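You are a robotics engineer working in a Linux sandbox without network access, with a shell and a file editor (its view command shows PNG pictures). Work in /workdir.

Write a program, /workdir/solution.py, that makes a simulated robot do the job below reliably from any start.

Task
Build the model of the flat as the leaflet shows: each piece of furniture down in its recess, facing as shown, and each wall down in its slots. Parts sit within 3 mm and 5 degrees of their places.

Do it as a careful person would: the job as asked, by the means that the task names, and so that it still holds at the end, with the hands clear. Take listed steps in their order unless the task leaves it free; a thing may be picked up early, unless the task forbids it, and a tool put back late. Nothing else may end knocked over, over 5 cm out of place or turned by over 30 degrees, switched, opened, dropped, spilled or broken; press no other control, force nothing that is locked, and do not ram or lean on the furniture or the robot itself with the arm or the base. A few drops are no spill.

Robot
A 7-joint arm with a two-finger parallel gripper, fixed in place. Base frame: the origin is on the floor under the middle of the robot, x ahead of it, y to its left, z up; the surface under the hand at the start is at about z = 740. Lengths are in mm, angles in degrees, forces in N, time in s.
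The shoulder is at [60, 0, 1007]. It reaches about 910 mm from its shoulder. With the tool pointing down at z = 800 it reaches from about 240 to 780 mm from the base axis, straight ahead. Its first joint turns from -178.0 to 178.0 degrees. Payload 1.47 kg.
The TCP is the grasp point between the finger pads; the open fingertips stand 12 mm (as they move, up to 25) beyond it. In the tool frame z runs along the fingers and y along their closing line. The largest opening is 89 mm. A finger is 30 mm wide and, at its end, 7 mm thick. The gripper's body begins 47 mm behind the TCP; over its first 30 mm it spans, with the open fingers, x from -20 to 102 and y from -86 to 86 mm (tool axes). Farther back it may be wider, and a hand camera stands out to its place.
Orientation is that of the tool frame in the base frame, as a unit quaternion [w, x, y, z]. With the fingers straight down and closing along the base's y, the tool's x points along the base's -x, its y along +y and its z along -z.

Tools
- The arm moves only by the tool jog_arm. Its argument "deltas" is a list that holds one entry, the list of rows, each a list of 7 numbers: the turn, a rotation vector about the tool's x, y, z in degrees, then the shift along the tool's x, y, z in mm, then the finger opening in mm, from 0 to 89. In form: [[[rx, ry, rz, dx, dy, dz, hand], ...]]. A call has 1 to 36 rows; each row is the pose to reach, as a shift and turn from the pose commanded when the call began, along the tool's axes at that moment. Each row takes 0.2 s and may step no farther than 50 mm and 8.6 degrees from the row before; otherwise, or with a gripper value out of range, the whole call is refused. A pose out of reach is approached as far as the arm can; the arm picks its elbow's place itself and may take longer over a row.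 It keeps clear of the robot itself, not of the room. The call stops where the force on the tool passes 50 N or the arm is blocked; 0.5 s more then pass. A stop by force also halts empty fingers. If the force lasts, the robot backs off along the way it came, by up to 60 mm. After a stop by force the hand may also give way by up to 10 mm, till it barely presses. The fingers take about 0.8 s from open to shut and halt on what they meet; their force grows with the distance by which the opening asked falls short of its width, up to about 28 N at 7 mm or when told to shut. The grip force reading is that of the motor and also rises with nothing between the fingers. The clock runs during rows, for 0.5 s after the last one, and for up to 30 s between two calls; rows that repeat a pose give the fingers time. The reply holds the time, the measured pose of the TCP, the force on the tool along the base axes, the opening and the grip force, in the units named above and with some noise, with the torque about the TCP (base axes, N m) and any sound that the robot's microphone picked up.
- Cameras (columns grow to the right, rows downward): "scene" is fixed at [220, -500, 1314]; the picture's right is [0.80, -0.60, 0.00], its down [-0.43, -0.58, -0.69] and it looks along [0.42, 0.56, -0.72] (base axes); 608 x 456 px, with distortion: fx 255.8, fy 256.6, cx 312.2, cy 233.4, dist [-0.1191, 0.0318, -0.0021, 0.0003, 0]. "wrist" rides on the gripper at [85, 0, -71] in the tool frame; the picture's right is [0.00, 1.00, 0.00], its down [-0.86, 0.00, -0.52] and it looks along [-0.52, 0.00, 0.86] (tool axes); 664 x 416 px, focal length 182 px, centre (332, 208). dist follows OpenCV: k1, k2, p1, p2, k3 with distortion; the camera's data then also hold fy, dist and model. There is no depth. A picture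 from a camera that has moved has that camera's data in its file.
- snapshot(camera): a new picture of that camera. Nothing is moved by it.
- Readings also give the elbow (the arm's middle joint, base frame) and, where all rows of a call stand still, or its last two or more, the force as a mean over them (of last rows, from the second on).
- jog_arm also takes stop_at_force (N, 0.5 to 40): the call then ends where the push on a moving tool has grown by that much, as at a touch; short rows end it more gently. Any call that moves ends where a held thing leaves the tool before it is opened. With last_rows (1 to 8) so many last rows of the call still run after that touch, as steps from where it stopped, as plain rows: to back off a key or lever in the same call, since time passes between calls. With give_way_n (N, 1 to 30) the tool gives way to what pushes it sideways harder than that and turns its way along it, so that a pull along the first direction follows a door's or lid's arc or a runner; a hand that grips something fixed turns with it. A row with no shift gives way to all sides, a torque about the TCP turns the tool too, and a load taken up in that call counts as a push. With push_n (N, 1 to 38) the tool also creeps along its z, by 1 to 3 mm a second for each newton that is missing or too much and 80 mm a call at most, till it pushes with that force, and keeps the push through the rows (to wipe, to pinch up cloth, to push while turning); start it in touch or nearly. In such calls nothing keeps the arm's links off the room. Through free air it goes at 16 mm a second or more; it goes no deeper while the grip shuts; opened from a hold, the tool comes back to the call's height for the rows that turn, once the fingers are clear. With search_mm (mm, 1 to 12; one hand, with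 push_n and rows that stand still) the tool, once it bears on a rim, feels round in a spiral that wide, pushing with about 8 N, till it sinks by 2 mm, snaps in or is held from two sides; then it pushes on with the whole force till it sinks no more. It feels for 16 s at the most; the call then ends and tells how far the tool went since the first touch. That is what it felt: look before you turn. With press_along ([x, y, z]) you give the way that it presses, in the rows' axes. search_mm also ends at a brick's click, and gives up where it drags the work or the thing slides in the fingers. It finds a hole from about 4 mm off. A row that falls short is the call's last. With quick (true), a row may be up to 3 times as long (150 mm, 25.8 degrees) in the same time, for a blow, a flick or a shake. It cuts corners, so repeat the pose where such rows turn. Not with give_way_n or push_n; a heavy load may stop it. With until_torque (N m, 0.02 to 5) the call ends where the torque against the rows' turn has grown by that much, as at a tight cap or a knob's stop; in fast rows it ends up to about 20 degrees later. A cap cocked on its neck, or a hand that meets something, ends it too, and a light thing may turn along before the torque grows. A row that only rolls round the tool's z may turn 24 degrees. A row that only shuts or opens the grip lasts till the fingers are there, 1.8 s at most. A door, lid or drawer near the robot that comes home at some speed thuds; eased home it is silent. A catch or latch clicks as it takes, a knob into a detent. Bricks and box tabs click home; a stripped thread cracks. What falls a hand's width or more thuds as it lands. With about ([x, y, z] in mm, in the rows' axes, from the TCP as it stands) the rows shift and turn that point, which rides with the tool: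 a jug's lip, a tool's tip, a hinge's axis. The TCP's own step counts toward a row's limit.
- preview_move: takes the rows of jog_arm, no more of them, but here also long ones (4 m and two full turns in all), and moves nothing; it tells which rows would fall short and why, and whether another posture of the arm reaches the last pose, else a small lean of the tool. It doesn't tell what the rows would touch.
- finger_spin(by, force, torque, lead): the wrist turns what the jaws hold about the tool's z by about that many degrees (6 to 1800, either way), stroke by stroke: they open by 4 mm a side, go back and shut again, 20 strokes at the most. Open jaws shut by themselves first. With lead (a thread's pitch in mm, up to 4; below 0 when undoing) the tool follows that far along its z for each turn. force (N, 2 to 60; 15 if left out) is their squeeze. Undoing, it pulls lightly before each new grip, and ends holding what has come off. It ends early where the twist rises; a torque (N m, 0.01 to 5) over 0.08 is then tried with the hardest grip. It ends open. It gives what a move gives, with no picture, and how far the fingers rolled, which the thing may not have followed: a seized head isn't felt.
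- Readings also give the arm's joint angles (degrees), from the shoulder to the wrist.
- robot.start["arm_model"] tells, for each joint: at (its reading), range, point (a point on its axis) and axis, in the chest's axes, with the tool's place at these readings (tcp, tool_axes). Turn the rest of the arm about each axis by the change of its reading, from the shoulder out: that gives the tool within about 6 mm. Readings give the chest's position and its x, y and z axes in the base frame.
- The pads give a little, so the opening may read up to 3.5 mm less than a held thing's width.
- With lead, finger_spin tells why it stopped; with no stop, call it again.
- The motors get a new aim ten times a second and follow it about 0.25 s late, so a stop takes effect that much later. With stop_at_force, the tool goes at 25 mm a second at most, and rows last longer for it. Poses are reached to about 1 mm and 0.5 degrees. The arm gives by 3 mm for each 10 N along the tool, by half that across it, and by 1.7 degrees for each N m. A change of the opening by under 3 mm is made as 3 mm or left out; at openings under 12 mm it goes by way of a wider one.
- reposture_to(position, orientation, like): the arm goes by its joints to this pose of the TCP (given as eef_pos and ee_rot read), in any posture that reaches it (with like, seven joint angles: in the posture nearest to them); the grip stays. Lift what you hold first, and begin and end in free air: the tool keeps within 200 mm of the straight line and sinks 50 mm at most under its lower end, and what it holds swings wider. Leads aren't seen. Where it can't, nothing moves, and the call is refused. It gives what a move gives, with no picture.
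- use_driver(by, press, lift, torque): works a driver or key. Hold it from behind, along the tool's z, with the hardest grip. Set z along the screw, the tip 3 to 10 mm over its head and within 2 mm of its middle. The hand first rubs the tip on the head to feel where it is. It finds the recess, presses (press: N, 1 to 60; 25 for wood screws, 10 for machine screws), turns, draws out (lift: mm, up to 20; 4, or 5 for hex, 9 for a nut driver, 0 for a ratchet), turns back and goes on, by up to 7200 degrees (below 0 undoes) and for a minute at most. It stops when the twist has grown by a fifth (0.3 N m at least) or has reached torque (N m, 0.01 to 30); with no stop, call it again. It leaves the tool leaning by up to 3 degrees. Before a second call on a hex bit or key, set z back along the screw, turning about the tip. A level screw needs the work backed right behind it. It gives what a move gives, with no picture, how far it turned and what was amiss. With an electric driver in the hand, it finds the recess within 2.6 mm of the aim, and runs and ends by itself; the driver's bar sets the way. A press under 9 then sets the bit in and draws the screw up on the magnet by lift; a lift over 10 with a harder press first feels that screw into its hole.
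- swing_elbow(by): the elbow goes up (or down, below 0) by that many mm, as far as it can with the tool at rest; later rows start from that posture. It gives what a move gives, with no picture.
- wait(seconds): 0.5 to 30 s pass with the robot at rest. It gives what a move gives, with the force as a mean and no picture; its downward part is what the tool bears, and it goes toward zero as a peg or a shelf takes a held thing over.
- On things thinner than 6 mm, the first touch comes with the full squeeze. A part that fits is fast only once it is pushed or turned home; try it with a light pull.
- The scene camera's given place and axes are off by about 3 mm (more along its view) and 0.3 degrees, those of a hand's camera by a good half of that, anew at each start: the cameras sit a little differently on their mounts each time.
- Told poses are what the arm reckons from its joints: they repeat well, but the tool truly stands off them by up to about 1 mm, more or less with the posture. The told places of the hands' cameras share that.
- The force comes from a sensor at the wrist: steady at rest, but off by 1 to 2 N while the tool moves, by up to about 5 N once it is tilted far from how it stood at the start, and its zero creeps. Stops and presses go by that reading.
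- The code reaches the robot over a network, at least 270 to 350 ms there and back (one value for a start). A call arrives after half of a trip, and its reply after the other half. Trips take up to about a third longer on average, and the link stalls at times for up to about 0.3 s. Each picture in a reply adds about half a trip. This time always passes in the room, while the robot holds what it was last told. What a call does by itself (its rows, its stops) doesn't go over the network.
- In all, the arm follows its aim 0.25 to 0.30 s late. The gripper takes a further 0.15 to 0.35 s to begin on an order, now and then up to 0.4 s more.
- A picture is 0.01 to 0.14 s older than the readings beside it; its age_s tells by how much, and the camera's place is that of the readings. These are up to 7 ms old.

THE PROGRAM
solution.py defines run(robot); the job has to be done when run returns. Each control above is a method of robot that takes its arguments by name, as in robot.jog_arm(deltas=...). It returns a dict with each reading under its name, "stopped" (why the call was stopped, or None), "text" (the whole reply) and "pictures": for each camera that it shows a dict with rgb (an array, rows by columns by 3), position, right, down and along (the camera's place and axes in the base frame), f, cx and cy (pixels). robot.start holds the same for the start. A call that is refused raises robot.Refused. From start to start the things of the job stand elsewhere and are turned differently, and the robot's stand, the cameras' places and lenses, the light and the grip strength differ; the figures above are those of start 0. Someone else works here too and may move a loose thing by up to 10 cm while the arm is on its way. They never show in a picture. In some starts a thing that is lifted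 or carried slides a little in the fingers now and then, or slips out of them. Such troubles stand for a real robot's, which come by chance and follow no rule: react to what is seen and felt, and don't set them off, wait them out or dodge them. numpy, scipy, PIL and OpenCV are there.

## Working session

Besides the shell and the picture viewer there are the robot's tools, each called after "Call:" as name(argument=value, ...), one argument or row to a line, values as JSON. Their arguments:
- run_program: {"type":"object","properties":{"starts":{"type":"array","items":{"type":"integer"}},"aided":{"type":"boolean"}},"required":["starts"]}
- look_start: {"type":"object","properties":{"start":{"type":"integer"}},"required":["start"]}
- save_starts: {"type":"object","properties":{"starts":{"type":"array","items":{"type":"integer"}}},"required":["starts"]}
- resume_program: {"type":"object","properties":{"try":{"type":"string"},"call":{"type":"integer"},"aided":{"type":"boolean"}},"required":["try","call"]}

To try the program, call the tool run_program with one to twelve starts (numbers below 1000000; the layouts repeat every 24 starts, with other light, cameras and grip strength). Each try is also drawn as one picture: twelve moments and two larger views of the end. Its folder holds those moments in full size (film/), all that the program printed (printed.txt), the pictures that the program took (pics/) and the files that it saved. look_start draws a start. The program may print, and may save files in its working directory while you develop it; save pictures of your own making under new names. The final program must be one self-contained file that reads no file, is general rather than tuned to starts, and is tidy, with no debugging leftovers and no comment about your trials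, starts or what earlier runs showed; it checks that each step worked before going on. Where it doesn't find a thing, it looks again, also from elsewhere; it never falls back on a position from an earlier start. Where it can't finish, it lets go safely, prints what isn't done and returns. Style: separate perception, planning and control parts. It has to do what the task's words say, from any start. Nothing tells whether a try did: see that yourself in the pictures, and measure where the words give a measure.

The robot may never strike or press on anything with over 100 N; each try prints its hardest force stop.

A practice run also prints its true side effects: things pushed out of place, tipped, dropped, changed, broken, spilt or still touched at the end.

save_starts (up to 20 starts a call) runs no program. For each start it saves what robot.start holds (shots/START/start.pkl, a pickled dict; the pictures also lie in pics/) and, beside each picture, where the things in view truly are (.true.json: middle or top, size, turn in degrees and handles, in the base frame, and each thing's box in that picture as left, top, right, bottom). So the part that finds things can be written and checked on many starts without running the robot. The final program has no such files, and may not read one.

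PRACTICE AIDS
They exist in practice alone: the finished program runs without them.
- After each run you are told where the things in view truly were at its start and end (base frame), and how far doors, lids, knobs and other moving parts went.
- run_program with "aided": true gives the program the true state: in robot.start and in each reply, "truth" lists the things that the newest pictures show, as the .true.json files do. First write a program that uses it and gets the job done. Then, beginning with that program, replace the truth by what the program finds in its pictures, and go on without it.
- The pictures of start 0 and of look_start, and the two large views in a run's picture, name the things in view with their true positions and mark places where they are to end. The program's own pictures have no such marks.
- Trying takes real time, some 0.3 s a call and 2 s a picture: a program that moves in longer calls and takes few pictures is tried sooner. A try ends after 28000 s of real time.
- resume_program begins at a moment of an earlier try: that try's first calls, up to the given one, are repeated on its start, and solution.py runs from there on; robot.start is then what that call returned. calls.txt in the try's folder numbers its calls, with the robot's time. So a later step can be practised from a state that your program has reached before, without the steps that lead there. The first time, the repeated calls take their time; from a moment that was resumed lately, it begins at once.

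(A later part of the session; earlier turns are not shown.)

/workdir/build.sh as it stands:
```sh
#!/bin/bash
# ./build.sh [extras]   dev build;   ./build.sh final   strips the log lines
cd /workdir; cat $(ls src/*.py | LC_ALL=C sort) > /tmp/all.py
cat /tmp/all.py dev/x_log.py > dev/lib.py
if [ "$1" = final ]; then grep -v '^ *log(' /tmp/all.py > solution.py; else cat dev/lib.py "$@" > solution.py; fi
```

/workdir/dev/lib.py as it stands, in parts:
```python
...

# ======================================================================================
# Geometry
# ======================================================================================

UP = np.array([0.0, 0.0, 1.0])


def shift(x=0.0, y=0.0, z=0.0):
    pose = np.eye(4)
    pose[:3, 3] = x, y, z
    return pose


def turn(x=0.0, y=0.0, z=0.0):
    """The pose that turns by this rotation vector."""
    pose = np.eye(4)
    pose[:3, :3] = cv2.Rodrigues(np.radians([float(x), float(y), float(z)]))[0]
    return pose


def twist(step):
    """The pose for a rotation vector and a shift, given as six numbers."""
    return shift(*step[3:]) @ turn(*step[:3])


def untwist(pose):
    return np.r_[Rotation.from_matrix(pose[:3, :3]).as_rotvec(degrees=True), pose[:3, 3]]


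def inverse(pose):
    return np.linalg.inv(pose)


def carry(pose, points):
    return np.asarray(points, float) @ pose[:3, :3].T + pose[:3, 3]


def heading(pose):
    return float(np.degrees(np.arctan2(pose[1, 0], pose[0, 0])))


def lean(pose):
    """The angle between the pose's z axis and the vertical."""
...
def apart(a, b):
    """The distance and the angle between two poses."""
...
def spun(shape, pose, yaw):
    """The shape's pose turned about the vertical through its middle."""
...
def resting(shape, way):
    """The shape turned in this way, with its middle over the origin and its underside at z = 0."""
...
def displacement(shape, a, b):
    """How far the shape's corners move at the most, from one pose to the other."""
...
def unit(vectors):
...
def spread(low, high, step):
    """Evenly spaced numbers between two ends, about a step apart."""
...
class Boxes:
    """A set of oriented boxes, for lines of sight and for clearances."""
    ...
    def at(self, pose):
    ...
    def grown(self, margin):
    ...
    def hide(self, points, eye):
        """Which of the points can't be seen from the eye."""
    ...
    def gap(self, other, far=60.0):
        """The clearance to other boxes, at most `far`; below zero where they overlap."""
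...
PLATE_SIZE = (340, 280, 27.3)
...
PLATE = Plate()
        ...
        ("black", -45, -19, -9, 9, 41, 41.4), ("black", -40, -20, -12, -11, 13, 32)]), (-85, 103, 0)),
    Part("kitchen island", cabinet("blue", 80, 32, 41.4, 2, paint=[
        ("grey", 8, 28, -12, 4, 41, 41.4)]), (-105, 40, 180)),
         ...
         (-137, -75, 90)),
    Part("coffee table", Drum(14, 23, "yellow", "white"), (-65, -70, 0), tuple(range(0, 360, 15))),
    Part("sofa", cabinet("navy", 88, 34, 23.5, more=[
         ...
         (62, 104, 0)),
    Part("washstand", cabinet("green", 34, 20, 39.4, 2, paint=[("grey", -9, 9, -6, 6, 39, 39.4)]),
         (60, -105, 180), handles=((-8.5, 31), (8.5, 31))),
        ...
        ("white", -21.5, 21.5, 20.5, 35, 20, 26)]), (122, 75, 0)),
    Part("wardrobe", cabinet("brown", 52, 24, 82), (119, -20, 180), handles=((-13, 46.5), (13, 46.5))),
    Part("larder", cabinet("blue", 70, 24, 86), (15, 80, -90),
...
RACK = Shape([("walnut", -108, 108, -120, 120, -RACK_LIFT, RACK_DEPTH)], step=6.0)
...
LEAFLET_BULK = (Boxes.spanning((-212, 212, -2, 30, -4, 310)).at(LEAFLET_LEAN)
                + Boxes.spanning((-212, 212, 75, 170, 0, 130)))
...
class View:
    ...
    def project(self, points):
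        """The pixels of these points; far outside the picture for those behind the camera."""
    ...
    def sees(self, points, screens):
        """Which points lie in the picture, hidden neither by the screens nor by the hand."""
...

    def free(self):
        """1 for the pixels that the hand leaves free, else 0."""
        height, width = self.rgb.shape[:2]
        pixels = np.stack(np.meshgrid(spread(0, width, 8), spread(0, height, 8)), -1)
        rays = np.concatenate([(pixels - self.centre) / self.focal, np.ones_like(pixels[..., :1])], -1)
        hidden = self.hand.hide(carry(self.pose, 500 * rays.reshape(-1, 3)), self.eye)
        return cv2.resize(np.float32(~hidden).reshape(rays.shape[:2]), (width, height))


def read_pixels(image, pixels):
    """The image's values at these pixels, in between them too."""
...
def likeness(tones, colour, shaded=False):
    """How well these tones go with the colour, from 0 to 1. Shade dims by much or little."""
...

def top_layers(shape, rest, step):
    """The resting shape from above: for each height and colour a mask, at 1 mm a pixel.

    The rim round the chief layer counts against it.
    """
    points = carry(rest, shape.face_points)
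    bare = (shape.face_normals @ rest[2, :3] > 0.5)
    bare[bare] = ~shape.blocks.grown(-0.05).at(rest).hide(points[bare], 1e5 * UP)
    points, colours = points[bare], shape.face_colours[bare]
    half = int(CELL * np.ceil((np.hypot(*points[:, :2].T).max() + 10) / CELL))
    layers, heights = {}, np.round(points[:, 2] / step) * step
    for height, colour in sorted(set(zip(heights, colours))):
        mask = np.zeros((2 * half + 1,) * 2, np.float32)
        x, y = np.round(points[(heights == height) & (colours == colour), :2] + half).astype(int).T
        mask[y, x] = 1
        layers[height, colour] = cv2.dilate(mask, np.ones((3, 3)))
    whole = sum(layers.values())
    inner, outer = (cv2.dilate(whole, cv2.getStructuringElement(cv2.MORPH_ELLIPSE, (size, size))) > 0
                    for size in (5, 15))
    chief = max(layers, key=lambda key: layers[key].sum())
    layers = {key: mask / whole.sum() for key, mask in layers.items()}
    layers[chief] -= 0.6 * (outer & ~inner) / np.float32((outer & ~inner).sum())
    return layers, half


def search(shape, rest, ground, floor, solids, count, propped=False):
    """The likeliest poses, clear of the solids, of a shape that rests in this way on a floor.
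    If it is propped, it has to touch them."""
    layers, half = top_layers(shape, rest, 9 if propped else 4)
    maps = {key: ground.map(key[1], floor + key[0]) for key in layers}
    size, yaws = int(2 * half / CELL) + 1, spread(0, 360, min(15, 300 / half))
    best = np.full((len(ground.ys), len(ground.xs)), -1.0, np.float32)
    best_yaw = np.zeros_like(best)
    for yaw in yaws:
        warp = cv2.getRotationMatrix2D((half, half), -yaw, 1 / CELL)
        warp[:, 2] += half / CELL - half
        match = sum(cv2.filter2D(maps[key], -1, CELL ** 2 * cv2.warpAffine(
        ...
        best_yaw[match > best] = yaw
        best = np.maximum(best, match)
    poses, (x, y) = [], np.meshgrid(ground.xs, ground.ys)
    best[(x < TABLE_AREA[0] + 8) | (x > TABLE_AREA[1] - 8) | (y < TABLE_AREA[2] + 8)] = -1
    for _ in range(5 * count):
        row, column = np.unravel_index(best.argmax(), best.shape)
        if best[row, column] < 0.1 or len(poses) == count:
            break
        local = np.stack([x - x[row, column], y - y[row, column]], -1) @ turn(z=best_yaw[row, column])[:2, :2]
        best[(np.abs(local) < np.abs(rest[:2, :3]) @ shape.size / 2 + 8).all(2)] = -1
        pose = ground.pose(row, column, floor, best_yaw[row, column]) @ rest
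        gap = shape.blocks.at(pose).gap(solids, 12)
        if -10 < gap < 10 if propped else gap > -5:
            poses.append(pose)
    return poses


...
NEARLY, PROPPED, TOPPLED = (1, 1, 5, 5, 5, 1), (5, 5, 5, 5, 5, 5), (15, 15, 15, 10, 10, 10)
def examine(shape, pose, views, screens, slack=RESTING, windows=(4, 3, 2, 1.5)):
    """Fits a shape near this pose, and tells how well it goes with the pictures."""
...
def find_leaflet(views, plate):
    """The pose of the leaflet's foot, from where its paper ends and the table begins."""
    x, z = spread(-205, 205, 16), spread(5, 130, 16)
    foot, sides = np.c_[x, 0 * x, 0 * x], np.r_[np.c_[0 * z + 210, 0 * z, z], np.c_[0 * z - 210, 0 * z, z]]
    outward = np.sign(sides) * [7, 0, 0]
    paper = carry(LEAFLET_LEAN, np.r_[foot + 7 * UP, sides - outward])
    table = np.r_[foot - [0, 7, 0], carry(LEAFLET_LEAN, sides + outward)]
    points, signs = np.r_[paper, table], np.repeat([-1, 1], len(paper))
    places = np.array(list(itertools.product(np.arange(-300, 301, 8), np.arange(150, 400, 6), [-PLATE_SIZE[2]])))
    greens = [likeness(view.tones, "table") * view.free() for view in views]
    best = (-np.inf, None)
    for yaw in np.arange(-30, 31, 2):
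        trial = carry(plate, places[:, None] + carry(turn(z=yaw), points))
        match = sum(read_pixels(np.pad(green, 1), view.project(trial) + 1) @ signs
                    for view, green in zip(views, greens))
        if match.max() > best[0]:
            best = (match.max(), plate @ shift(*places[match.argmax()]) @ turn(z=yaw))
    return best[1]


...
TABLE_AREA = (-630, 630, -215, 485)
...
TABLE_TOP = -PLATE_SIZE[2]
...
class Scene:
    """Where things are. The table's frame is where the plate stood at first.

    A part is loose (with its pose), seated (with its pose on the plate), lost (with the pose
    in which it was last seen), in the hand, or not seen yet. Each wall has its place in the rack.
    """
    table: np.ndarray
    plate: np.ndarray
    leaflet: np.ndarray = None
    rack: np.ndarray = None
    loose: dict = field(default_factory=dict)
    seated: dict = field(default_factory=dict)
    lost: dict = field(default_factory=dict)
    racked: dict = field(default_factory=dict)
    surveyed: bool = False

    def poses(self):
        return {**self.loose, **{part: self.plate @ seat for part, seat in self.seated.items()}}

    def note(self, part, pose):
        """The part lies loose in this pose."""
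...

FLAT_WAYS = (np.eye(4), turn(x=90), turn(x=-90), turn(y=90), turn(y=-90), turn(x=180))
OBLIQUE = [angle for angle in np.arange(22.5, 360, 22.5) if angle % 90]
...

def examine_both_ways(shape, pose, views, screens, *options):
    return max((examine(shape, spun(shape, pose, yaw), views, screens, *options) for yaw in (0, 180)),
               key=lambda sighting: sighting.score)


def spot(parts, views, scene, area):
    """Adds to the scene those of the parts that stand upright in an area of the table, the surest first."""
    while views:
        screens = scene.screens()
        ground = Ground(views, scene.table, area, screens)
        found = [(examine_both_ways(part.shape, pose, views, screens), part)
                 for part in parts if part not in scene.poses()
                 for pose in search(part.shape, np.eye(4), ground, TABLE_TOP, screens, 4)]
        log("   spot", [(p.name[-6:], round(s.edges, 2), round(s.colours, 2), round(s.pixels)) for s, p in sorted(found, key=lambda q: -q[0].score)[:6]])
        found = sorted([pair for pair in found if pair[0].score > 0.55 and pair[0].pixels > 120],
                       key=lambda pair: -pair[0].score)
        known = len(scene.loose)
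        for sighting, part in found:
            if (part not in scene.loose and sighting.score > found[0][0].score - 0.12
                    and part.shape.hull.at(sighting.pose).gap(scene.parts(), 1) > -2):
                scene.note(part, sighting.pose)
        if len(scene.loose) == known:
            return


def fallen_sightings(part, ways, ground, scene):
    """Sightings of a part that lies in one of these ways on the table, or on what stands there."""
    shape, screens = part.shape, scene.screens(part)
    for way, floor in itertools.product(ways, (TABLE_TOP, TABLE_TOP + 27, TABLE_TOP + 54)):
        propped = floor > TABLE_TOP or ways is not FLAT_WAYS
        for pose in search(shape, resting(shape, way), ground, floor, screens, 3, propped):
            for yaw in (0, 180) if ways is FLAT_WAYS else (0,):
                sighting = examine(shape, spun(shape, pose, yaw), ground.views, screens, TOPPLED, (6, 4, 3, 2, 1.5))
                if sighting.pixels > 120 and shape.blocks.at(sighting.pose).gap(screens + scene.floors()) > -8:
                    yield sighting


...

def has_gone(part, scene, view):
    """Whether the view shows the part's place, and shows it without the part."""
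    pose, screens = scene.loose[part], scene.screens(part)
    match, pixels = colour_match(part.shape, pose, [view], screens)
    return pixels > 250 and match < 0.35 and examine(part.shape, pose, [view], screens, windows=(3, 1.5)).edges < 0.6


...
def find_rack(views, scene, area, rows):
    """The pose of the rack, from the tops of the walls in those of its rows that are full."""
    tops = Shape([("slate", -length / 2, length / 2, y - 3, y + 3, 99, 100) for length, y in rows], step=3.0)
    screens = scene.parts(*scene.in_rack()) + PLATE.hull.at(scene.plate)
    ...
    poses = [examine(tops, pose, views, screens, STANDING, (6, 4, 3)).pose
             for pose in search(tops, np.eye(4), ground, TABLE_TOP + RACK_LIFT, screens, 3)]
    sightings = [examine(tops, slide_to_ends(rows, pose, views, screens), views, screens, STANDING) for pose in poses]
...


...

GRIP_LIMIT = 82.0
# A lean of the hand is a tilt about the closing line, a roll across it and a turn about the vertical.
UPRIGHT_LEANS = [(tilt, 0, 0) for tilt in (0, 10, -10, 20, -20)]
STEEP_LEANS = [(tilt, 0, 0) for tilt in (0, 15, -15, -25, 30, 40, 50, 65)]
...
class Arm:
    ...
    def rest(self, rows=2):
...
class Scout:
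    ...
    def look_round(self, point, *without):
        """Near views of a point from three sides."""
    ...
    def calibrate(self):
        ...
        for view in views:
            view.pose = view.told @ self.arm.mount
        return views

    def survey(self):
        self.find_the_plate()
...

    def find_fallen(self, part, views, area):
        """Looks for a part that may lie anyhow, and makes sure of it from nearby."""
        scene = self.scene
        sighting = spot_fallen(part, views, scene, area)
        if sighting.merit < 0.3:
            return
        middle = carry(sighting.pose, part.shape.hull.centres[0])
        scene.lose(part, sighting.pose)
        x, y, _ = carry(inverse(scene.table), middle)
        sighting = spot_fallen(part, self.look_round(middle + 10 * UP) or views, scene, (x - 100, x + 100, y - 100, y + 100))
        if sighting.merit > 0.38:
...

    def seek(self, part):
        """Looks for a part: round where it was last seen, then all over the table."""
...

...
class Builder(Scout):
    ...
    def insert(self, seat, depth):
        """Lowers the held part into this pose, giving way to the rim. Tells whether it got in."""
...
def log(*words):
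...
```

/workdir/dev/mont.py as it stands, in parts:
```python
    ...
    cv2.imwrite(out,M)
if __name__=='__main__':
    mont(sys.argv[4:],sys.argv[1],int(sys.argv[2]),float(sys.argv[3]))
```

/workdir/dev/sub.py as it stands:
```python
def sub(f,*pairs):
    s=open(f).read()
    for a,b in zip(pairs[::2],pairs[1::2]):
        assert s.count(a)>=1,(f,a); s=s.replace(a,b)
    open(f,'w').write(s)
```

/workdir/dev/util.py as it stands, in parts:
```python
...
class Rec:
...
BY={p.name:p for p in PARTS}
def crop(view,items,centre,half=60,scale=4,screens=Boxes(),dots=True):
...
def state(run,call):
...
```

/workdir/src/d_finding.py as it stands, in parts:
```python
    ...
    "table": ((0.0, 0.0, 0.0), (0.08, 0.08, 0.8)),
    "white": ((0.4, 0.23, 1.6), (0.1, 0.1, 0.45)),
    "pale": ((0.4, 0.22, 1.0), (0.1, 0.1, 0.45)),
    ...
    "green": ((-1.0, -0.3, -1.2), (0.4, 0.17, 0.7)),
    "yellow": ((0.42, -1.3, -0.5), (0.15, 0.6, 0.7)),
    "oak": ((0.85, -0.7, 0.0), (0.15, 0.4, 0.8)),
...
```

View /tmp/a.png

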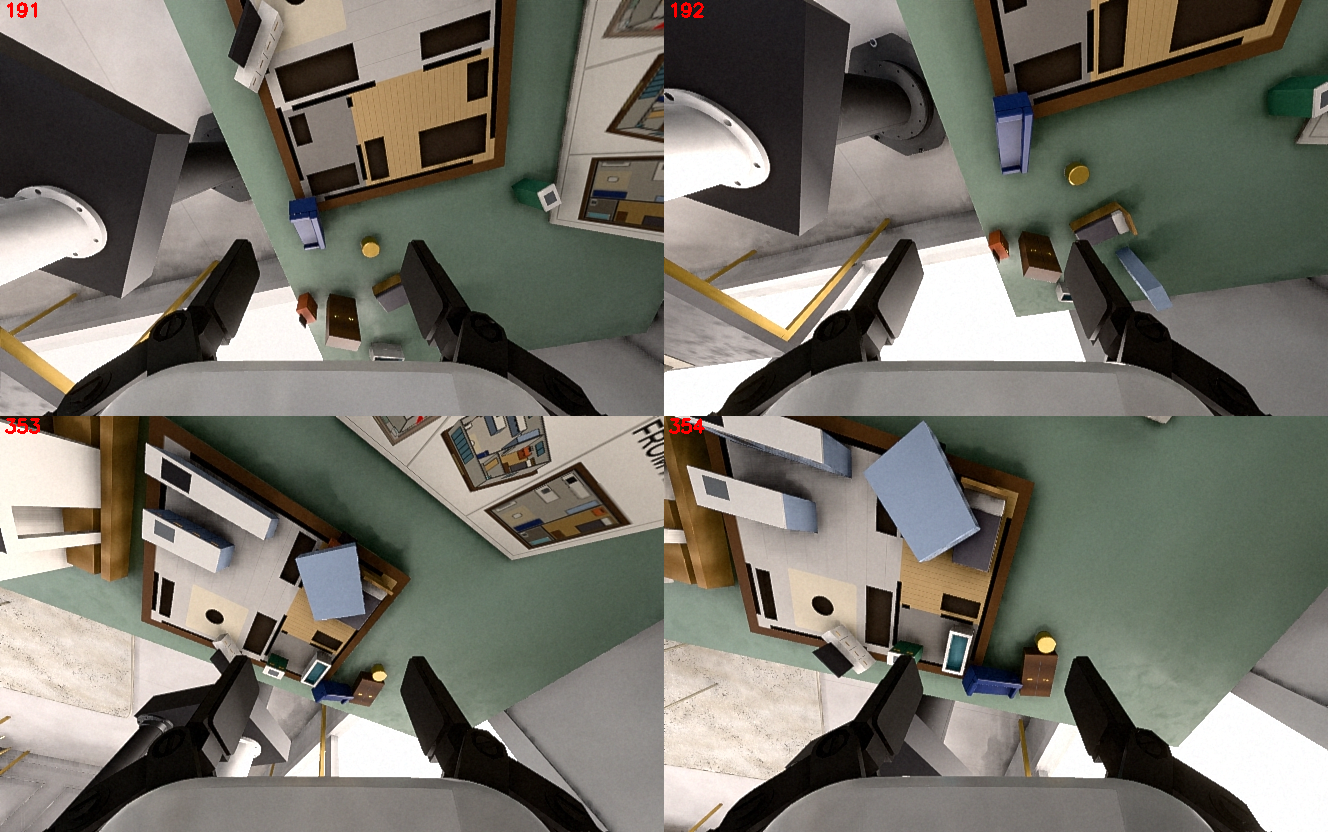

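```bash
cd /workdir && python3 - <<'P'
import sys; sys.path.insert(0,'dev')
from sub import sub
sub('src/d_finding.py',
'def top_layers(shape, rest, step):','def top_layers(shape):',
'''    """The resting shape from above:''','''    """The upright shape from above:''',
'''    points = carry(rest, shape.face_points)
    bare = (shape.face_normals @ rest[2, :3] > 0.5)
    bare[bare] = ~shape.blocks.grown(-0.05).at(rest).hide(points[bare], 1e5 * UP)
    points, colours = points[bare], shape.face_colours[bare]
''','''    bare = shape.face_normals[:, 2] > 0.5
    bare[bare] = ~shape.blocks.grown(-0.05).hide(shape.face_points[bare], 1e5 * UP)
    points, colours = shape.face_points[bare], shape.face_colours[bare]
''',
'np.round(points[:, 2] / step) * step','np.round(points[:, 2] / 4) * 4',
'layers, half = top_layers(shape, rest, 9 if propped else 4)','layers, half = top_layers(shape)',
'''def search(shape, rest, ground, floor, solids, count, propped=False):
    """The likeliest poses, clear of the solids, of a shape that rests in this way on a floor.
    If it is propped, it has to touch them."""''','''def search(shape, ground, floor, solids, count):
    """The likeliest poses, clear of the solids, of a shape that stands on a floor."""''',
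'np.abs(rest[:2, :3]) @ shape.size / 2 + 8','shape.size[:2] / 2 + 8',
'best_yaw[row, column]) @ rest','best_yaw[row, column])',
'''        gap = shape.blocks.at(pose).gap(solids, 12)
        if -10 < gap < 10 if propped else gap > -5:
''','''        if shape.hull.at(pose).gap(solids, 1) > -5:
''')
s=open('src/d_spotting.py').read()
a=s.index('FLAT_WAYS = '); b=s.index('def examine_both_ways'); s=s[:a]+s[b:]
a=s.index('def fallen_sightings'); b=s.index('def has_gone'); s=s[:a]+s[b:]
s=s.replace('search(part.shape, np.eye(4), ground','search(part.shape, ground').replace('search(tops, np.eye(4), ground','search(tops, ground')
s=s.replace('''def examine_both_ways(shape, pose, views, screens, *options):
    return max((examine(shape, spun(shape, pose, yaw), views, screens, *options) for''','''def examine_both_ways(shape, pose, views, screens):
    return max((examine(shape, spun(shape, pose, yaw), views, screens) for''')
open('src/d_spotting.py','w').write(s)
sub('src/e_planning.py','GRIP_LIMIT = 82.0\n','GRIP_LIMIT = 82.0\nFLAT_WAYS = (np.eye(4), turn(x=90), turn(x=-90), turn(y=90), turn(y=-90), turn(x=180))\n')
sub('src/c_vision.py','''    def free(self):
        """1 for the pixels that the hand leaves free, else 0."""
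        height, width = self.rgb.shape[:2]
        pixels = np.stack(np.meshgrid(spread(0, width, 8), spread(0, height, 8)), -1)
        rays = np.concatenate([(pixels - self.centre) / self.focal, np.ones_like(pixels[..., :1])], -1)
        hidden = self.hand.hide(carry(self.pose, 500 * rays.reshape(-1, 3)), self.eye)
        return cv2.resize(np.float32(~hidden).reshape(rays.shape[:2]), (width, height))
''','''    def rays(self, step=1):
        """The lines of sight of a wrist picture's pixels."""
        height, width = self.rgb.shape[:2]
        pixels = np.stack(np.meshgrid(spread(0, width, step), spread(0, height, step)), -1) - 0.5
        return np.dstack([(pixels - self.centre) / self.focal, np.ones(pixels.shape[:2])]) @ self.pose[:3, :3].T

    def covered(self, boxes):
        """1 for the pixels that the boxes cover, else 0."""
        rays = self.rays(4)
        hidden = boxes.hide(self.eye + 2000 * rays.reshape(-1, 3), self.eye)
        return cv2.resize(np.float32(hidden).reshape(rays.shape[:2]), self.rgb.shape[1::-1])

    def meets(self, frame, height):
        """Where in the frame each pixel's line of sight meets a level plane."""
        eye, rays = carry(inverse(frame), self.eye), self.rays() @ frame[:3, :3]
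        return eye[:2] + rays[..., :2] * (height - eye[2]) / np.minimum(rays[..., 2:], -1e-3)
''')
sub('src/d_finding.py','view.free()','(1 - view.covered(view.hand))')
sub('src/d_scene.py','''    leaflet: np.ndarray = None
''','''    leaflet: np.ndarray = None
    flooring: np.ndarray = None
''','''    """Where things are. The table's frame is where the plate stood at first.
''','''    """Where things are. The table's frame is where the plate stood at first, and `flooring` is
    how its top looked then.
''')
open('src/d_tumbled.py','w').write('''

# ======================================================================================
# Perception: parts that have fallen, by their outlines against the table and the plate
# ======================================================================================

HALF_PLATE = np.divide(PLATE_SIZE[:2], 2)
FLIPS = (np.eye(4), turn(x=180), turn(y=180), turn(z=180))


def see_flooring(views, plate):
    """The tones of the empty plate's top at 2 mm a pixel: the lowest and the highest round each place."""
    x, y = np.meshgrid(*[np.arange(-half, half + 1, 2) for half in HALF_PLATE])
    points = carry(plate, np.dstack([x, y, 0 * x]))
    seen = np.array([view.sees(points.reshape(-1, 3), Boxes()).reshape(x.shape) for view in views])
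    tones = np.array([read_pixels(view.tones, view.project(points)) for view in views])
    tones[~seen & seen.any(0)] = np.nan
    return np.array([spread_out(np.nanmedian(tones, axis=0), np.ones((5, 5))) for spread_out in (cv2.erode, cv2.dilate)])


def palette_match(tones, shape):
    """How well the tones go with any of the shape's colours, lit or shaded."""
    return np.max([likeness(tones, colour, shaded) for colour in set(shape.face_colours) for shaded in (False, True)], axis=0)


def evidence_for(part, view, scene):
    """For each pixel: up to 1 where it shows the part rather than what should be there, and
    down to -1 where it shows the bare table or plate."""
    tones = cv2.GaussianBlur(view.tones, (0, 0), 0.7)
    on_table, on_plate = view.meets(scene.table, TABLE_TOP), view.meets(scene.plate, 0)
    table = ((on_table > np.add(TABLE_AREA[::2], 5)) & (on_table < np.add(TABLE_AREA[1::2], -5))).all(2)
    plate = (np.abs(on_plate) < HALF_PLATE - 2).all(2)
    low, high = (read_pixels(bound, (on_plate + HALF_PLATE) / 2) for bound in scene.flooring)
    miss = np.maximum(low - tones, 0) / [0.1, 0.15, 0.6] + np.maximum(tones - high, 0) / [0.1, 0.15, 0.3]
    usual = np.where(plate, 1 / (1 + (miss ** 2).sum(2) ** 2 / 50),
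                     np.maximum(likeness(tones, "table"), likeness(tones, "table", True)))
    sides = (view.covered(PLATE.hull.grown(3).at(scene.plate)) > 0) & ~plate
    usual[sides] = np.maximum(usual, likeness(tones, "brown", True))[sides]
    bare = (table | plate) & ~sides
    others = [(other.shape, pose) for other, pose in scene.poses().items() if other is not part]
    for shape, pose in others + [(RACK, scene.rack)] * (scene.rack is not None):
        there = view.covered(shape.blocks.grown(3).at(pose)) > 0
        usual[there] = np.maximum(usual[there], palette_match(tones[there], shape))
        bare &= ~there
    own = palette_match(tones, part.shape)
    evidence = np.where(bare, (1 - usual) * (0.6 + 0.4 * own) - usual * (1 - own), 0.6 * (1 - usual) * own)
    return np.float32(evidence * (table | plate) * (view.covered(view.hand + LEAFLET_BULK.grown(5).at(scene.leaflet)) == 0))


class Outlines:
    """Compares the outline of a part, in any pose, with the evidence for it in some views."""

    def __init__(self, part, views, scene):
        self.shape, self.scene, self.views = part.shape, scene, views
        self.maps = [evidence_for(part, view, scene) for view in views]
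        self.corners = self.shape.blocks.corners() - self.shape.hull.centres[0]

    def places(self, area, count):
        """The points in an area round which the views agree best that the part is there."""
        cell, grid = 5, np.meshgrid(np.arange(*area[:2], 5), np.arange(*area[2:], 5))
        layers = [carry(self.scene.table, np.dstack([*grid, 0 * grid[0] + z])) for z in range(-25, 90, cell)]
        votes = np.zeros((len(layers), *grid[0].shape))
        for layer, points in zip(votes, layers):
            each = np.array([read_pixels(np.pad(evidence, 1), view.project(points) + 1)
                             for view, evidence in zip(self.views, self.maps)])
            layer += np.maximum(0, (each + 2 * np.minimum(each, 0)).sum(0) / (1 + np.abs(each).sum(0)))
        votes, size = ndimage.gaussian_filter(votes, 8 / cell, mode="constant"), int(self.shape.size.max() / cell)
        peaks = np.argwhere((votes == ndimage.maximum_filter(votes, (50, size, size))) & (votes > 0.08))
        peaks = sorted(peaks, key=lambda peak: -votes[tuple(peak)])[:count]
        log("   places", [(round(votes[z, y, x], 2), *np.round(layers[z][y, x]).tolist()) for z, y, x in peaks])
        return [layers[z][y, x] for z, y, x in peaks]

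    def score(self, frame):
        """The evidence, as an area, within the outline of the part with its middle in this frame."""
        total, corners = 0.0, carry(frame, self.corners)
        for view, evidence in zip(self.views, self.maps):
            pixels = view.project(corners)
            (x0, y0), (x1, y1) = np.maximum(pixels.min(0), 0).astype(int), pixels.max(0).astype(int) + 2
            patch = evidence[y0:max(y0, y1), x0:max(x0, x1)]
            if patch.size and pixels.min() > -5000:
                mask = np.zeros(patch.shape, np.uint8)
                for block in np.int32(16 * (pixels - (x0, y0))).reshape(-1, 8, 2):
                    cv2.fillConvexPoly(mask, cv2.convexHull(block), 1, shift=4)
                total += (patch * mask).sum() * ((frame[:3, 3] - view.eye) @ view.pose[:3, 2] / view.focal[0]) ** 2
        sunk = max(0, self.scene.table[2, 3] + TABLE_TOP - corners[:, 2].min())
        return total / len(self.views) - 0.5 * sunk * self.shape.size.max()

    def improve(self, frame, steps):
        """Turns and shifts the frame, by ever smaller steps, for as long as the score grows."""
        best = self.score(frame)
        for step in steps:
            before = -np.inf
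            while best > before + 1:
                before = best
                for move in step * np.r_[np.eye(6), -np.eye(6)]:
                    trial = shift(*move[3:]) @ frame @ turn(*move[:3])
                    best, frame = max((best, frame), (self.score(trial), trial), key=lambda pair: pair[0])
        return best, frame

    def frames(self, point, count=6):
        """Frames near the point in which the part's outline fits best, no two alike."""
        frames = [shift(*point) @ turn(*way) for way in Rotation.random(500, random_state=1).as_rotvec(degrees=True)]
        frames = sorted(frames, key=self.score)[-4 * count:]
        chosen = []
        for _, frame in sorted((self.improve(frame, (16, 8)) for frame in frames), key=lambda pair: -pair[0]):
            if len(chosen) < count and all(sum(apart(frame @ flip, other)) > 20 for other in chosen for flip in FLIPS):
                chosen.append(frame)
        return [self.improve(frame, (4, 2))[1] for frame in chosen]


def laid_flat(shape, pose, table):
    """The nearest pose in which the shape lies squarely on the table."""
    axis = np.abs(pose[2, :3]).argmax()
    nearest_up = pose[:3, axis] * np.sign(pose[2, axis])
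    way = turn(*np.degrees(np.arccos(min(1, nearest_up[2]))) * unit(np.cross(nearest_up, UP))) @ pose
    return shift(*carry(pose, shape.hull.centres[0])[:2], table[2, 3] + TABLE_TOP) @ resting(shape, way)


def spot_fallen(part, point, views, scene):
    """The best sighting of a part that lies anyhow near the point."""
    shape, outlines, screens = part.shape, Outlines(part, views, scene), scene.screens(part)
    middle = shift(*shape.hull.centres[0])
    found = [examine(shape, frame @ flip @ inverse(middle), views, screens, TOPPLED)
             for frame in outlines.frames(point) for flip in FLIPS]
    areas = np.array([outlines.score(sighting.pose @ middle) for sighting in found])
    merits = [sighting.score + 0.5 * area / max(areas.max(), 1) for sighting, area in zip(found, areas)]
    log("   fallen", [(round(found[i].edges, 2), round(found[i].colours, 2), round(areas[i]), round(lean(found[i].pose))) for i in np.argsort(merits)[::-1][:4]])
    best = found[np.argmax(merits)]
    flat = examine(shape, laid_flat(shape, best.pose, scene.table), views, screens)
    return flat if flat.edges > best.edges - 0.08 and displacement(shape, flat.pose, best.pose) < 8 else best
''')
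s=open('src/g_job.py').read()
a=s.index('    def find_fallen'); b=s.index('    def seek')
s=s[:a]+'''    def find_fallen(self, part, views, area):
        """Looks for a part that may lie anyhow, and makes sure of it from nearby."""
        scene = self.scene
        for point in Outlines(part, views, scene).places(area, 2):
            sighting = spot_fallen(part, point, views[-2:] + self.look_round(point + 10 * UP), scene)
            if sighting.edges > 0.55 and sighting.colours > 0.35:
                scene.note(part, sighting.pose)
                return

'''+s[b:]
s=s.replace('''            view.pose = view.told @ self.arm.mount
        return views
''','''            view.pose = view.told @ self.arm.mount
        scene.flooring = see_flooring(views, scene.plate)
        return views
''')
open('src/g_job.py','w').write(s)
P
./build.sh dev/x_rec.py; cat > dev/t40.py <<'P'
from util import *
import lib
lib.log=lambda *w: print(*[str(x).replace('np.float64','') for x in w])
RR={}
def setup(run,call):
    if run not in RR: RR[run]=Rec(run)
    R=RR[run]; sc,d=state(run,call)
    if sc.flooring is None:
        V=[R.view(i) for i in range(5)]
        for v in V: v.pose=v.told@d['mount']
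        sc.flooring=see_flooring(V,sc.table)
    return R,sc
def test(run,call,name,idx,near=()):
    R,sc=setup(run,call); p=BY[name]; V=[R.view(i) for i in idx]
    x,y,_=carry(inverse(sc.table),sc.lost[p][:3,3]); t0=time.time(); print(name)
    O=Outlines(p,V,sc); pts=O.places((x-220,x+220,y-220,y+220),2)
    V+=[R.view(i) for i in near]
    b=spot_fallen(p,pts[0],V,sc); c=carry(b.pose,p.shape.hull.centres[0])
    print('  =>',round(time.time()-t0),'s',round(b.edges,2),round(b.colours,2),'up',b.pose[2,:3],c)
    v=V[-1]; e=evidence_for(p,v,sc); v2=copy.copy(v); v2.rgb=np.uint8(np.dstack([np.clip(e,0,1),0*e,np.clip(-e,0,1)])*255)
    return np.vstack([crop(V[1],[(p.shape,b.pose)],c,50,2,sc.screens()),crop(v,[(p.shape,b.pose)],c,50,2,sc.screens()),crop(v2,[],c,50,2)])
S='025_start4'
CASES=[(S,206,'tv unit',[58,59],[60,61,62]),(S,354,'coffee table',[106,107],[108,109,110]),(S,610,'sofa',[191,192]),(S,814,'desk',[258,259],[260,261,262]),(S,1060,'wardrobe',[331,332],[333,334,335]),(S,1162,'larder',[353,354]),('024_start5',296,'bed',[84,85]),(S,121,'kitchen island',[34,35],[36,37,38]),(S,948,'bathtub',[297,298]),(S,889,'washstand',[280,281],[282,283,284])]
if __name__=='__main__':
    cv2.imwrite('/tmp/a.png',np.hstack([test(*CASES[int(k)]) for k in sys.argv[1:]]))
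P
timeout 500 python3 dev/t40.py 0 1 2 3 4 5 6 7 8 9 | cut -c1-170
```

```text
tv unit
   places [((0.4), 267.0, 343.0, 762.0), ((0.21), 203.0, 534.0, 762.0)]
   fallen [(0.86, (0.92), 753, 0), (0.73, (0.72), 807, 174), (0.72, (0.72), 810, 174), (0.48, (0.83), 734, 12)]
  => 4 s 0.86 0.92 up [-0.   -0.01  1.  ] [266.9  364.83 791.14]
coffee table
   places [((0.53), 511.0, 217.0, 757.0), ((0.17), 578.0, 185.0, 757.0)]
   fallen [(0.56, (0.48), 667, 162), (0.56, (0.48), 656, 159), (0.53, (0.48), 664, 159), (0.53, (0.48), 664, 160)]
  => 3 s 0.56 0.48 up [ 0.25  0.18 -0.95] [510.21 217.47 755.64]
sofa
   places [((0.58), 386.0, 239.0, 787.0), ((0.56), 418.0, 193.0, 762.0)]
   fallen [(0.48, (0.37), 1456, 110), (0.42, (0.39), 1348, 89), (0.37, (0.37), 1448, 95), (0.41, (0.36), 1351, 102)]
  => 2 s 0.48 0.37 up [ 0.94  0.05 -0.34] [395.44 227.09 785.1 ]
desk
   places [((0.64), 507.0, 287.0, 762.0), ((0.54), 415.0, 195.0, 762.0)]
   fallen [(0.24, (0.6), 1404, 93), (0.24, (0.59), 1405, 91), (0.24, (0.58), 1411, 90), (0.27, (0.47), 1515, 94)]
  => 3 s 0.25 0.59 up [ 0. -1. -0.] [507.61 292.02 750.96]
wardrobe
   places [((0.66), 485.0, 191.0, 767.0), ((0.21), 464.0, 467.0, 752.0)]
   fallen [(0.8, (0.78), 4808, 89), (0.8, (0.78), 4808, 89), (0.8, (0.78), 4808, 91), (0.8, (0.78), 4807, 91)]
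  => 4 s 0.78 0.78 up [-0. -1.  0.] [476.   176.52 751.5 ]
larder
   places [((0.66), 455.0, 430.0, 767.0), ((0.54), 420.0, 204.0, 772.0)]
   fallen [(0.93, (0.98), 5346, 91), (0.93, (0.98), 5346, 89), (0.93, (0.98), 5346, 89), (0.93, (0.98), 5346, 91)]
  => 2 s 0.93 0.98 up [ 0.1   0.99 -0.01] [476.41 446.61 800.67]
bed
   places [((0.64), 529.0, -143.0, 763.0), ((0.38), 544.0, 122.0, 798.0)]
   fallen [(0.6, (0.76), 3387, 36), (0.5, (0.61), 3106, 6), (0.59, (0.46), 3152, 166), (0.54, (0.45), 3323, 161)]
  => 2 s 0.6 0.76 up [-0.58  0.01  0.81] [ 544.05 -143.33  771.34]
kitchen island
   places [((0.61), 323.0, 536.0, 762.0), ((0.09), 178.0, 681.0, 807.0)]
   fallen [(0.33, (0.36), 2602, 70), (0.32, (0.36), 2604, 70), (0.33, (0.36), 2539, 65), (0.3, (0.36), 2527, 64)]
  => 4 s 0.33 0.36 up [0.05 0.94 0.35] [329.91 547.08 761.3 ]
bathtub
   places [((0.61), 547.0, 156.0, 762.0), ((0.53), 420.0, 191.0, 762.0)]
   fallen [(0.63, (0.48), 1925, 28), (0.63, (0.48), 1925, 28), (0.65, (0.3), 1987, 91), (0.65, (0.3), 1987, 91)]
  => 2 s 0.63 0.48 up [ 0.05 -0.47  0.88] [538.22 154.   755.44]
washstand
   places [((0.54), 253.0, 352.0, 762.0), ((0.49), 380.0, 331.0, 762.0)]
   fallen [(0.4, (0.37), 879, 76), (0.4, (0.37), 879, 76), (0.4, (0.32), 863, 60), (0.4, (0.32), 863, 60)]
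  => 4 s 0.4 0.37 up [-0.31 -0.92  0.24] [252.54 351.15 770.51]
```

View /tmp/a.png

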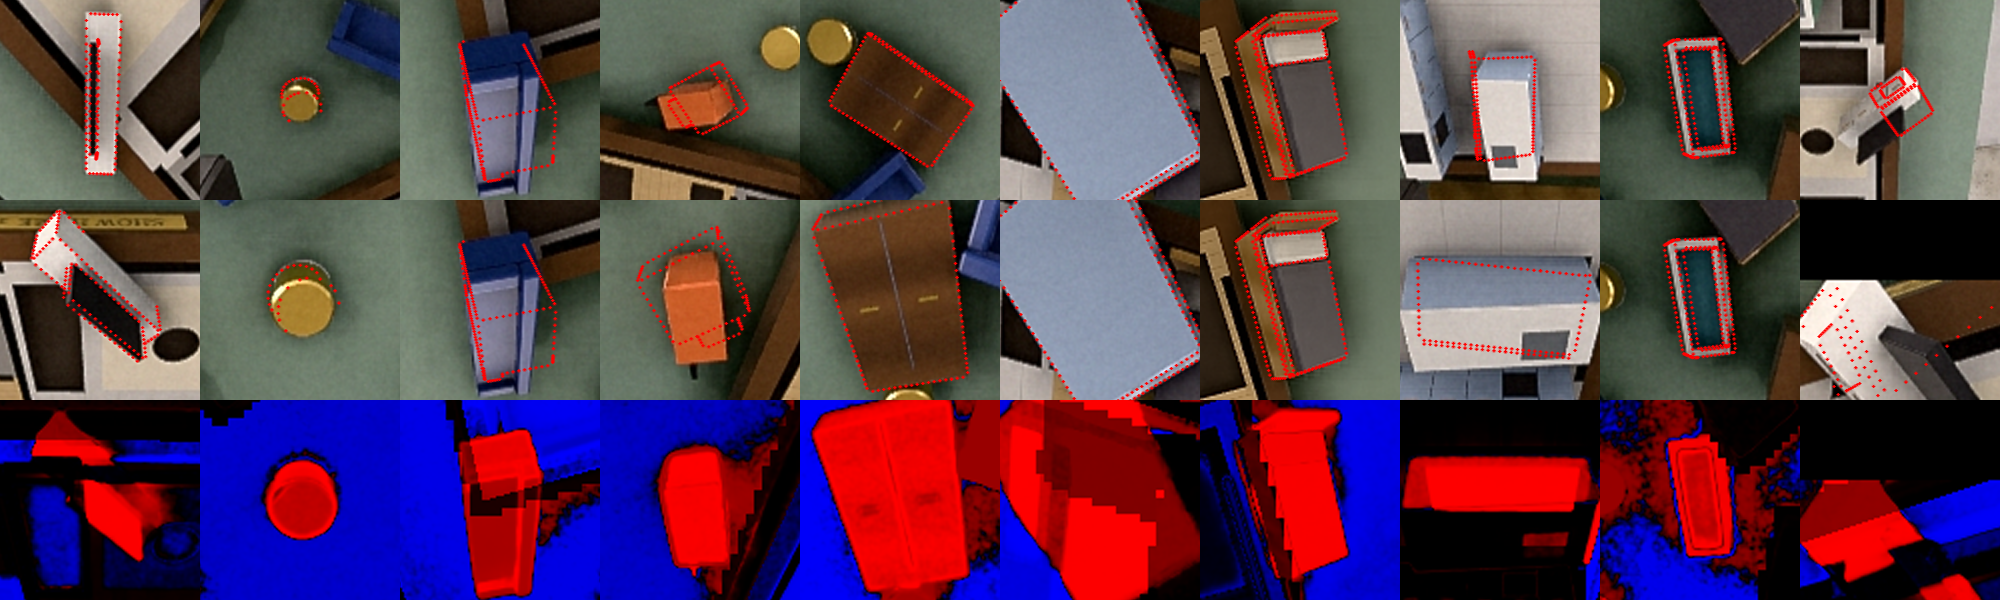

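```bash
cd /workdir && cat > /tmp/m.py <<'P'
import sys; sys.path.insert(0,'/workdir/dev')
from t40 import *
R,sc=setup(S,948)
def at(i,P): v=R.view(i); return read_pixels(cv2.blur(v.tones,(3,3)),v.project(np.array(P,float)))
print('coffee top',[at(i,[[511,217,763]])[0] for i in (106,107,108,109,110,192,298)])
for i in (298,262,192):
    v=R.view(i); T=cv2.GaussianBlur(v.tones,(0,0),.7); t=v.meets(sc.table,TABLE_TOP); m=(np.abs(t-[330,-20])<[140,150]).all(2)&(np.abs(T[...,:2])<.33).all(2)&(v.covered(v.hand)==0)
    for lo,hi in [(-3,-1),(-1,-.5),(-.5,-.2),(-.2,.3)]:
        q=T[m&(T[...,2]>lo)&(T[...,2]<hi)]
        if len(q)>20: print(i,lo,len(q),np.percentile(q[:,:2],[3,50,97],axis=0).T.ravel())
P
python3 /tmp/m.py
```

```text
coffee top [array([ 0.86, -1.78, -0.03], dtype=float32), array([ 0.9 , -1.79,  0.11], dtype=float32), array([ 0.82, -1.36,  0.54], dtype=float32), array([ 0.76, -0.83,  1.73], dtype=float32), array([ 0.86, -1.8 , -0.1 ], dtype=float32), array([ 0.88, -2.11, -0.42], dtype=float32), array([ 0.89, -1.99, -0.38], dtype=float32)]
298 -3 5728 [-0.31 -0.2   0.15 -0.32 -0.22 -0.05]
298 -1 10548 [-0.22 -0.14 -0.07 -0.21 -0.11 -0.03]
298 -0.5 6711 [-0.14 -0.08 -0.01 -0.11 -0.04  0.02]
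298 -0.2 4737 [-0.06 -0.01  0.04 -0.05  0.    0.05]
262 -3 3002 [-0.31 -0.17  0.02 -0.32 -0.18 -0.03]
262 -1 4468 [-0.18 -0.08  0.09 -0.22 -0.08 -0.01]
262 -0.5 5821 [-0.11 -0.03  0.1  -0.12 -0.04  0.03]
262 -0.2 32138 [-0.06  0.01  0.07 -0.06 -0.    0.05]
192 -3 945 [-0.32 -0.2   0.1  -0.31 -0.21  0.1 ]
192 -1 2190 [-0.23 -0.13  0.08 -0.23 -0.13 -0.04]
192 -0.5 3513 [-0.12 -0.06  0.11 -0.15 -0.07  0.01]
192 -0.2 14216 [-0.09 -0.03  0.05 -0.08 -0.02  0.04]
```

```bash
cd /workdir && python3 - <<'P'
import sys; sys.path.insert(0,'dev')
from sub import sub
sub('src/d_finding.py','''    "white": ((0.4''','''    "shadow": ((-0.15, -0.14, -1.0), (0.11, 0.11, 1.0)),
    "white": ((0.4''','"yellow": ((0.42, -1.3, -0.5), (0.15, 0.6, 0.7))','"yellow": ((0.62, -1.45, -0.3), (0.22, 0.6, 0.8))')
s=open('src/d_tumbled.py').read()
a=s.index('def palette_match'); b=s.index('def laid_flat')
s=s[:a]+'''def in_any_light(tones, colours):
    """How well the tones go with any of the colours, lit or shaded."""
    return np.max([likeness(tones, colour, shaded) for colour in set(colours) for shaded in (False, True)], axis=0)


def evidence_for(part, colours, view, scene):
    """For each colour and pixel: up to 1 where it shows a part of that colour rather than what
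    should be there, and down to -1 where it shows the bare table or plate."""
    tones = cv2.GaussianBlur(view.tones, (0, 0), 0.7)
    on_table, on_plate = view.meets(scene.table, TABLE_TOP), view.meets(scene.plate, 0)
    table = ((on_table > np.add(TABLE_AREA[::2], 5)) & (on_table < np.add(TABLE_AREA[1::2], -5))).all(2)
    plate = (np.abs(on_plate) < HALF_PLATE - 2).all(2)
    low, high = (read_pixels(bound, (on_plate + HALF_PLATE) / 2) for bound in scene.flooring)
    miss = np.maximum(low - tones, 0) / [0.1, 0.15, 0.6] + np.maximum(tones - high, 0) / [0.1, 0.15, 0.3]
    usual = np.where(plate, 1 / (1 + (miss ** 2).sum(2) ** 2 / 50),
                     np.maximum(likeness(tones, "table"), likeness(tones, "shadow")))
    things = [(other.shape.blocks.grown(3).at(pose), other.shape.face_colours, True)
              for other, pose in scene.poses().items() if other is not part]
    things += [(PLATE.hull.grown(3).at(scene.plate), ["brown"], ~plate)]
    things += [] if scene.rack is None else [(RACK.blocks.grown(3).at(scene.rack), ["walnut", "oak"], True)]
    bare = np.ones_like(plate)
    for boxes, its_colours, where in things:
        there = (view.covered(boxes) > 0) & where
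        usual[there] = np.maximum(usual[there], in_any_light(tones[there], its_colours))
        bare &= ~there
    known = (table | plate) & (view.covered(view.hand + LEAFLET_BULK.grown(5).at(scene.leaflet)) == 0)
    own = np.array([in_any_light(tones, [colour]) for colour in colours])
    evidence = np.where(bare, (1 - usual) * (0.4 + 0.6 * own) - usual * (1 - own), 0.7 * (1 - usual) * own)
    return np.pad(np.float32(evidence * known), [(0, 0), (1, 1), (1, 1)])


class Evidence:
    """What some views tell for a part or against it, in any pose."""

    def __init__(self, part, views, scene):
        self.shape, self.scene, self.views = part.shape, scene, views
        shape, self.random = part.shape, np.random.default_rng(0)
        some = self.random.permutation(len(shape.face_points))[:300]
        colours, self.colours = np.unique(shape.face_colours[some], return_inverse=True)
        self.maps = [evidence_for(part, colours, view, scene) for view in views]
        self.points = shape.face_points[some] - shape.hull.centres[0]
        self.ways = unit(self.random.normal(size=(400, 3)))
        self.shown = np.array([~shape.blocks.grown(-0.05).hide(shape.face_points[some], 1e5 * way)
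                               * np.maximum(shape.face_normals[some] @ way, 0) for way in self.ways])

    def places(self, area, count):
        """The points in an area round which the views agree best that the part is there."""
        cell = 5
        x, y = np.meshgrid(np.arange(*area[:2], cell), np.arange(*area[2:], cell))
        layers = [carry(self.scene.table, np.dstack([x, y, 0 * x + z])) for z in range(-25, 90, cell)]
        pictures, votes = [maps.max(0) for maps in self.maps], np.zeros((len(layers), *x.shape))
        for layer, points in zip(votes, layers):
            each = np.array([read_pixels(picture, view.project(points) + 1) for view, picture in zip(self.views, pictures)])
            layer += np.maximum(0, (each + 2 * np.minimum(each, 0)).sum(0) / (1 + np.abs(each).sum(0)))
        votes, size = ndimage.gaussian_filter(votes, 8 / cell, mode="constant"), int(self.shape.size.max() / cell)
        peaks = np.argwhere((votes == ndimage.maximum_filter(votes, (50, 2 * size, 2 * size))) & (votes > 0.08))
        peaks = sorted(peaks, key=lambda peak: -votes[tuple(peak)])[:count]
        log("   places", [(round(votes[z, y, x], 2), *np.round(layers[z][y, x]).tolist()) for z, y, x in peaks])
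        return [layers[z][y, x] for z, y, x in peaks]

    def score(self, axes, middles):
        """The mean evidence on the part's faces, for many poses at once."""
        points, total = self.points @ axes.transpose(0, 2, 1) + middles[:, None], 0
        for view, maps in zip(self.views, self.maps):
            shown = self.shown[(((view.eye - middles)[:, None] @ axes)[:, 0] @ self.ways.T).argmax(1)]
            pixels = np.clip(view.project(points) + 1.5, 0, np.array(maps.shape[:0:-1]) - 1).astype(int)
            total += (maps[self.colours, pixels[..., 1], pixels[..., 0]] * shown).mean(1) * 4 / len(self.views)
        local = carry(inverse(self.scene.plate), points)
        floor = np.where((np.abs(local[..., :2]) < HALF_PLATE - 3).all(2), -3, TABLE_TOP)
        return total - 0.1 * np.maximum(floor - local[..., 2], 0).mean(1)

    def poses(self, point, count=8):
        """Poses near the point that the evidence speaks for, no two alike: the best of many
        random ones, each improved by ever smaller random steps."""
        shape, random = self.shape, self.random
        axes = Rotation.from_quat(random.normal(size=(3000, 4))).as_matrix()
        middles = point + random.normal(size=(3000, 3)) * np.array([1, 1, 0.5]) * shape.size.max() / 6
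        scores = self.score(axes, middles)
        for k, step in enumerate(np.geomspace(14, 1.5, 140)):
            keep = np.argsort(-scores)[:max(60, 400 - 5 * k)]
            axes, middles, scores = axes[keep], middles[keep], scores[keep]
            moves = step * random.normal(size=(len(keep), 6)) * (random.random((len(keep), 6)) < 0.5)
            trial = axes @ Rotation.from_rotvec(moves[:, :3], degrees=True).as_matrix(), middles + 0.5 * moves[:, 3:]
            new = self.score(*trial)
            better = new > scores
            axes[better], middles[better], scores[better] = trial[0][better], trial[1][better], new[better]
        poses = []
        for k in np.argsort(-scores):
            pose = np.r_[np.c_[axes[k], middles[k]], [[0, 0, 0, 1]]] @ shift(*-shape.hull.centres[0])
            if len(poses) < count and all(displacement(shape, pose, other) > 7 for other in poses):
                poses.append(pose)
        return poses

    def of(self, pose):
        return self.score(pose[None, :3, :3], carry(pose, self.shape.hull.centres))[0]


'''+s[b:]
a=s.index('def spot_fallen')
s=s[:a]+'''def spot_fallen(part, point, views, scene):
    """The best sighting of a part that lies anyhow near the point."""
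    shape, evidence, screens = part.shape, Evidence(part, views, scene), scene.screens(part)
    middle = shift(*shape.hull.centres[0])

    def merit(sighting):
        return sighting.score + evidence.of(sighting.pose)

    found = [examine(shape, pose, views, screens, TOPPLED) for pose in evidence.poses(point)]
    pose = max(found, key=merit).pose
    found += [examine(shape, pose @ middle @ flip @ inverse(middle), views, screens, TOPPLED) for flip in FLIPS]
    log("   fallen", [(round(s.edges, 2), round(s.colours, 2), round(evidence.of(s.pose), 2), round(lean(s.pose))) for s in sorted(found, key=merit)[:-5:-1]])
    best = max(found, key=merit)
    flat = examine(shape, laid_flat(shape, best.pose, scene.table), views, screens)
    return flat if flat.edges > best.edges - 0.08 and displacement(shape, flat.pose, best.pose) < 8 else best
'''
open('src/d_tumbled.py','w').write(s)
sub('src/g_job.py','Outlines(','Evidence(')
sub('dev/t40.py','Outlines(','Evidence(','e=evidence_for(p,v,sc)','e=evidence_for(p,set(p.shape.face_colours),v,sc).max(0)[1:-1,1:-1]',
 "V+=[R.view(i) for i in near]","V+=[R.view(i) for i in near]; pts=pts[1:] if name=='washstand' and run==S else pts","[280,281],[282,283,284]","[280,281]")
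P
./build.sh dev/x_rec.py; timeout 500 python3 dev/t40.py 0 1 2 3 4 5 6 7 8 9 | cut -c1-170
```

```text
tv unit
   places [((0.41), 267.0, 336.0, 757.0), ((0.11), 242.0, 573.0, 757.0)]
   fallen [(0.39, (0.76), (0.29), 15), (0.41, (0.76), (0.27), 17), (0.42, (0.73), (0.25), 19), (0.4, (0.74), (0.25), 13)]
  => 6 s 0.39 0.76 up [-0.17  0.18  0.97] [263.74 359.31 790.43]
coffee table
   places [((0.56), 511.0, 217.0, 757.0), ((0.11), 574.0, 161.0, 757.0)]
   fallen [(0.78, (0.85), (0.89), 179), (0.78, (0.85), (0.89), 179), (0.76, (0.84), (0.9), 178), (0.77, (0.84), (0.88), 179)]
  => 6 s 0.77 0.84 up [ 0. -0. -1.] [510.38 217.22 751.42]
sofa
   places [((0.57), 386.0, 239.0, 787.0), ((0.17), 255.0, 356.0, 767.0)]
   fallen [(0.59, (0.41), (0.61), 23), (0.51, (0.42), (0.64), 26), (0.62, (0.41), (0.58), 24), (0.51, (0.43), (0.62), 32)]
  => 3 s 0.59 0.41 up [-0.38 -0.04  0.92] [402.2  216.1  773.91]
desk
   places [((0.63), 507.0, 294.0, 762.0), ((0.44), 415.0, 195.0, 762.0)]
   fallen [(0.8, (0.92), (0.79), 91), (0.8, (0.92), (0.79), 91), (0.77, (0.91), (0.79), 89), (0.65, (0.88), (0.68), 91)]
  => 6 s 0.79 0.91 up [ 1.  0. -0.] [511.93 297.01 758.74]
wardrobe
   places [((0.66), 485.0, 191.0, 767.0), ((0.22), 464.0, 467.0, 752.0)]
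   fallen [(0.8, (0.78), (1.2), 91), (0.79, (0.78), (1.2), 91), (0.79, (0.78), (1.2), 91), (0.8, (0.78), (1.19), 89)]
  => 6 s 0.78 0.78 up [-0.  1. -0.] [476.   176.52 751.5 ]
larder
   places [((0.66), 459.0, 434.0, 777.0), ((0.45), 420.0, 204.0, 772.0)]
   fallen [(0.93, (0.98), (1.06), 89), (0.93, (0.98), (1.06), 89), (0.93, (0.98), (1.05), 89), (0.93, (0.98), (1.04), 91)]
  => 3 s 0.93 0.98 up [-0.1   0.99  0.01] [476.41 446.61 800.68]
bed
   places [((0.64), 529.0, -143.0, 763.0), ((0.38), 544.0, 122.0, 798.0)]
   fallen [(0.89, (0.89), (0.74), 45), (0.88, (0.89), (0.74), 45), (0.89, (0.89), (0.74), 45), (0.88, (0.89), (0.74), 45)]
  => 3 s 0.89 0.89 up [-0.71  0.    0.71] [ 543.97 -145.68  770.84]
kitchen island
   places [((0.61), 323.0, 536.0, 762.0), ((0.1), 178.0, 681.0, 807.0)]
   fallen [(0.91, (0.94), (0.46), 4), (0.91, (0.94), (0.46), 4), (0.91, (0.94), (0.46), 4), (0.9, (0.93), (0.46), 4)]
  => 6 s 0.91 0.94 up [-0.08  0.    1.  ] [321.54 537.76 784.75]
bathtub
   places [((0.58), 547.0, 156.0, 762.0), ((0.42), 417.0, 195.0, 762.0)]
   fallen [(0.8, (0.63), (0.61), 0), (0.8, (0.63), (0.61), 0), (0.79, (0.63), (0.61), 0), (0.79, (0.63), (0.61), 1)]
  => 3 s 0.79 0.63 up [ 0. -0.  1.] [540.12 152.32 754.08]
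washstand
   places [((0.55), 253.0, 352.0, 762.0), ((0.47), 380.0, 331.0, 767.0)]
   fallen [(0.83, (0.81), (0.35), 1), (0.82, (0.81), (0.35), 1), (0.84, (0.81), (0.33), 1), (0.84, (0.81), (0.33), 1)]
  => 3 s 0.83 0.81 up [ 0.02 -0.    1.  ] [373.35 330.55 787.35]
```

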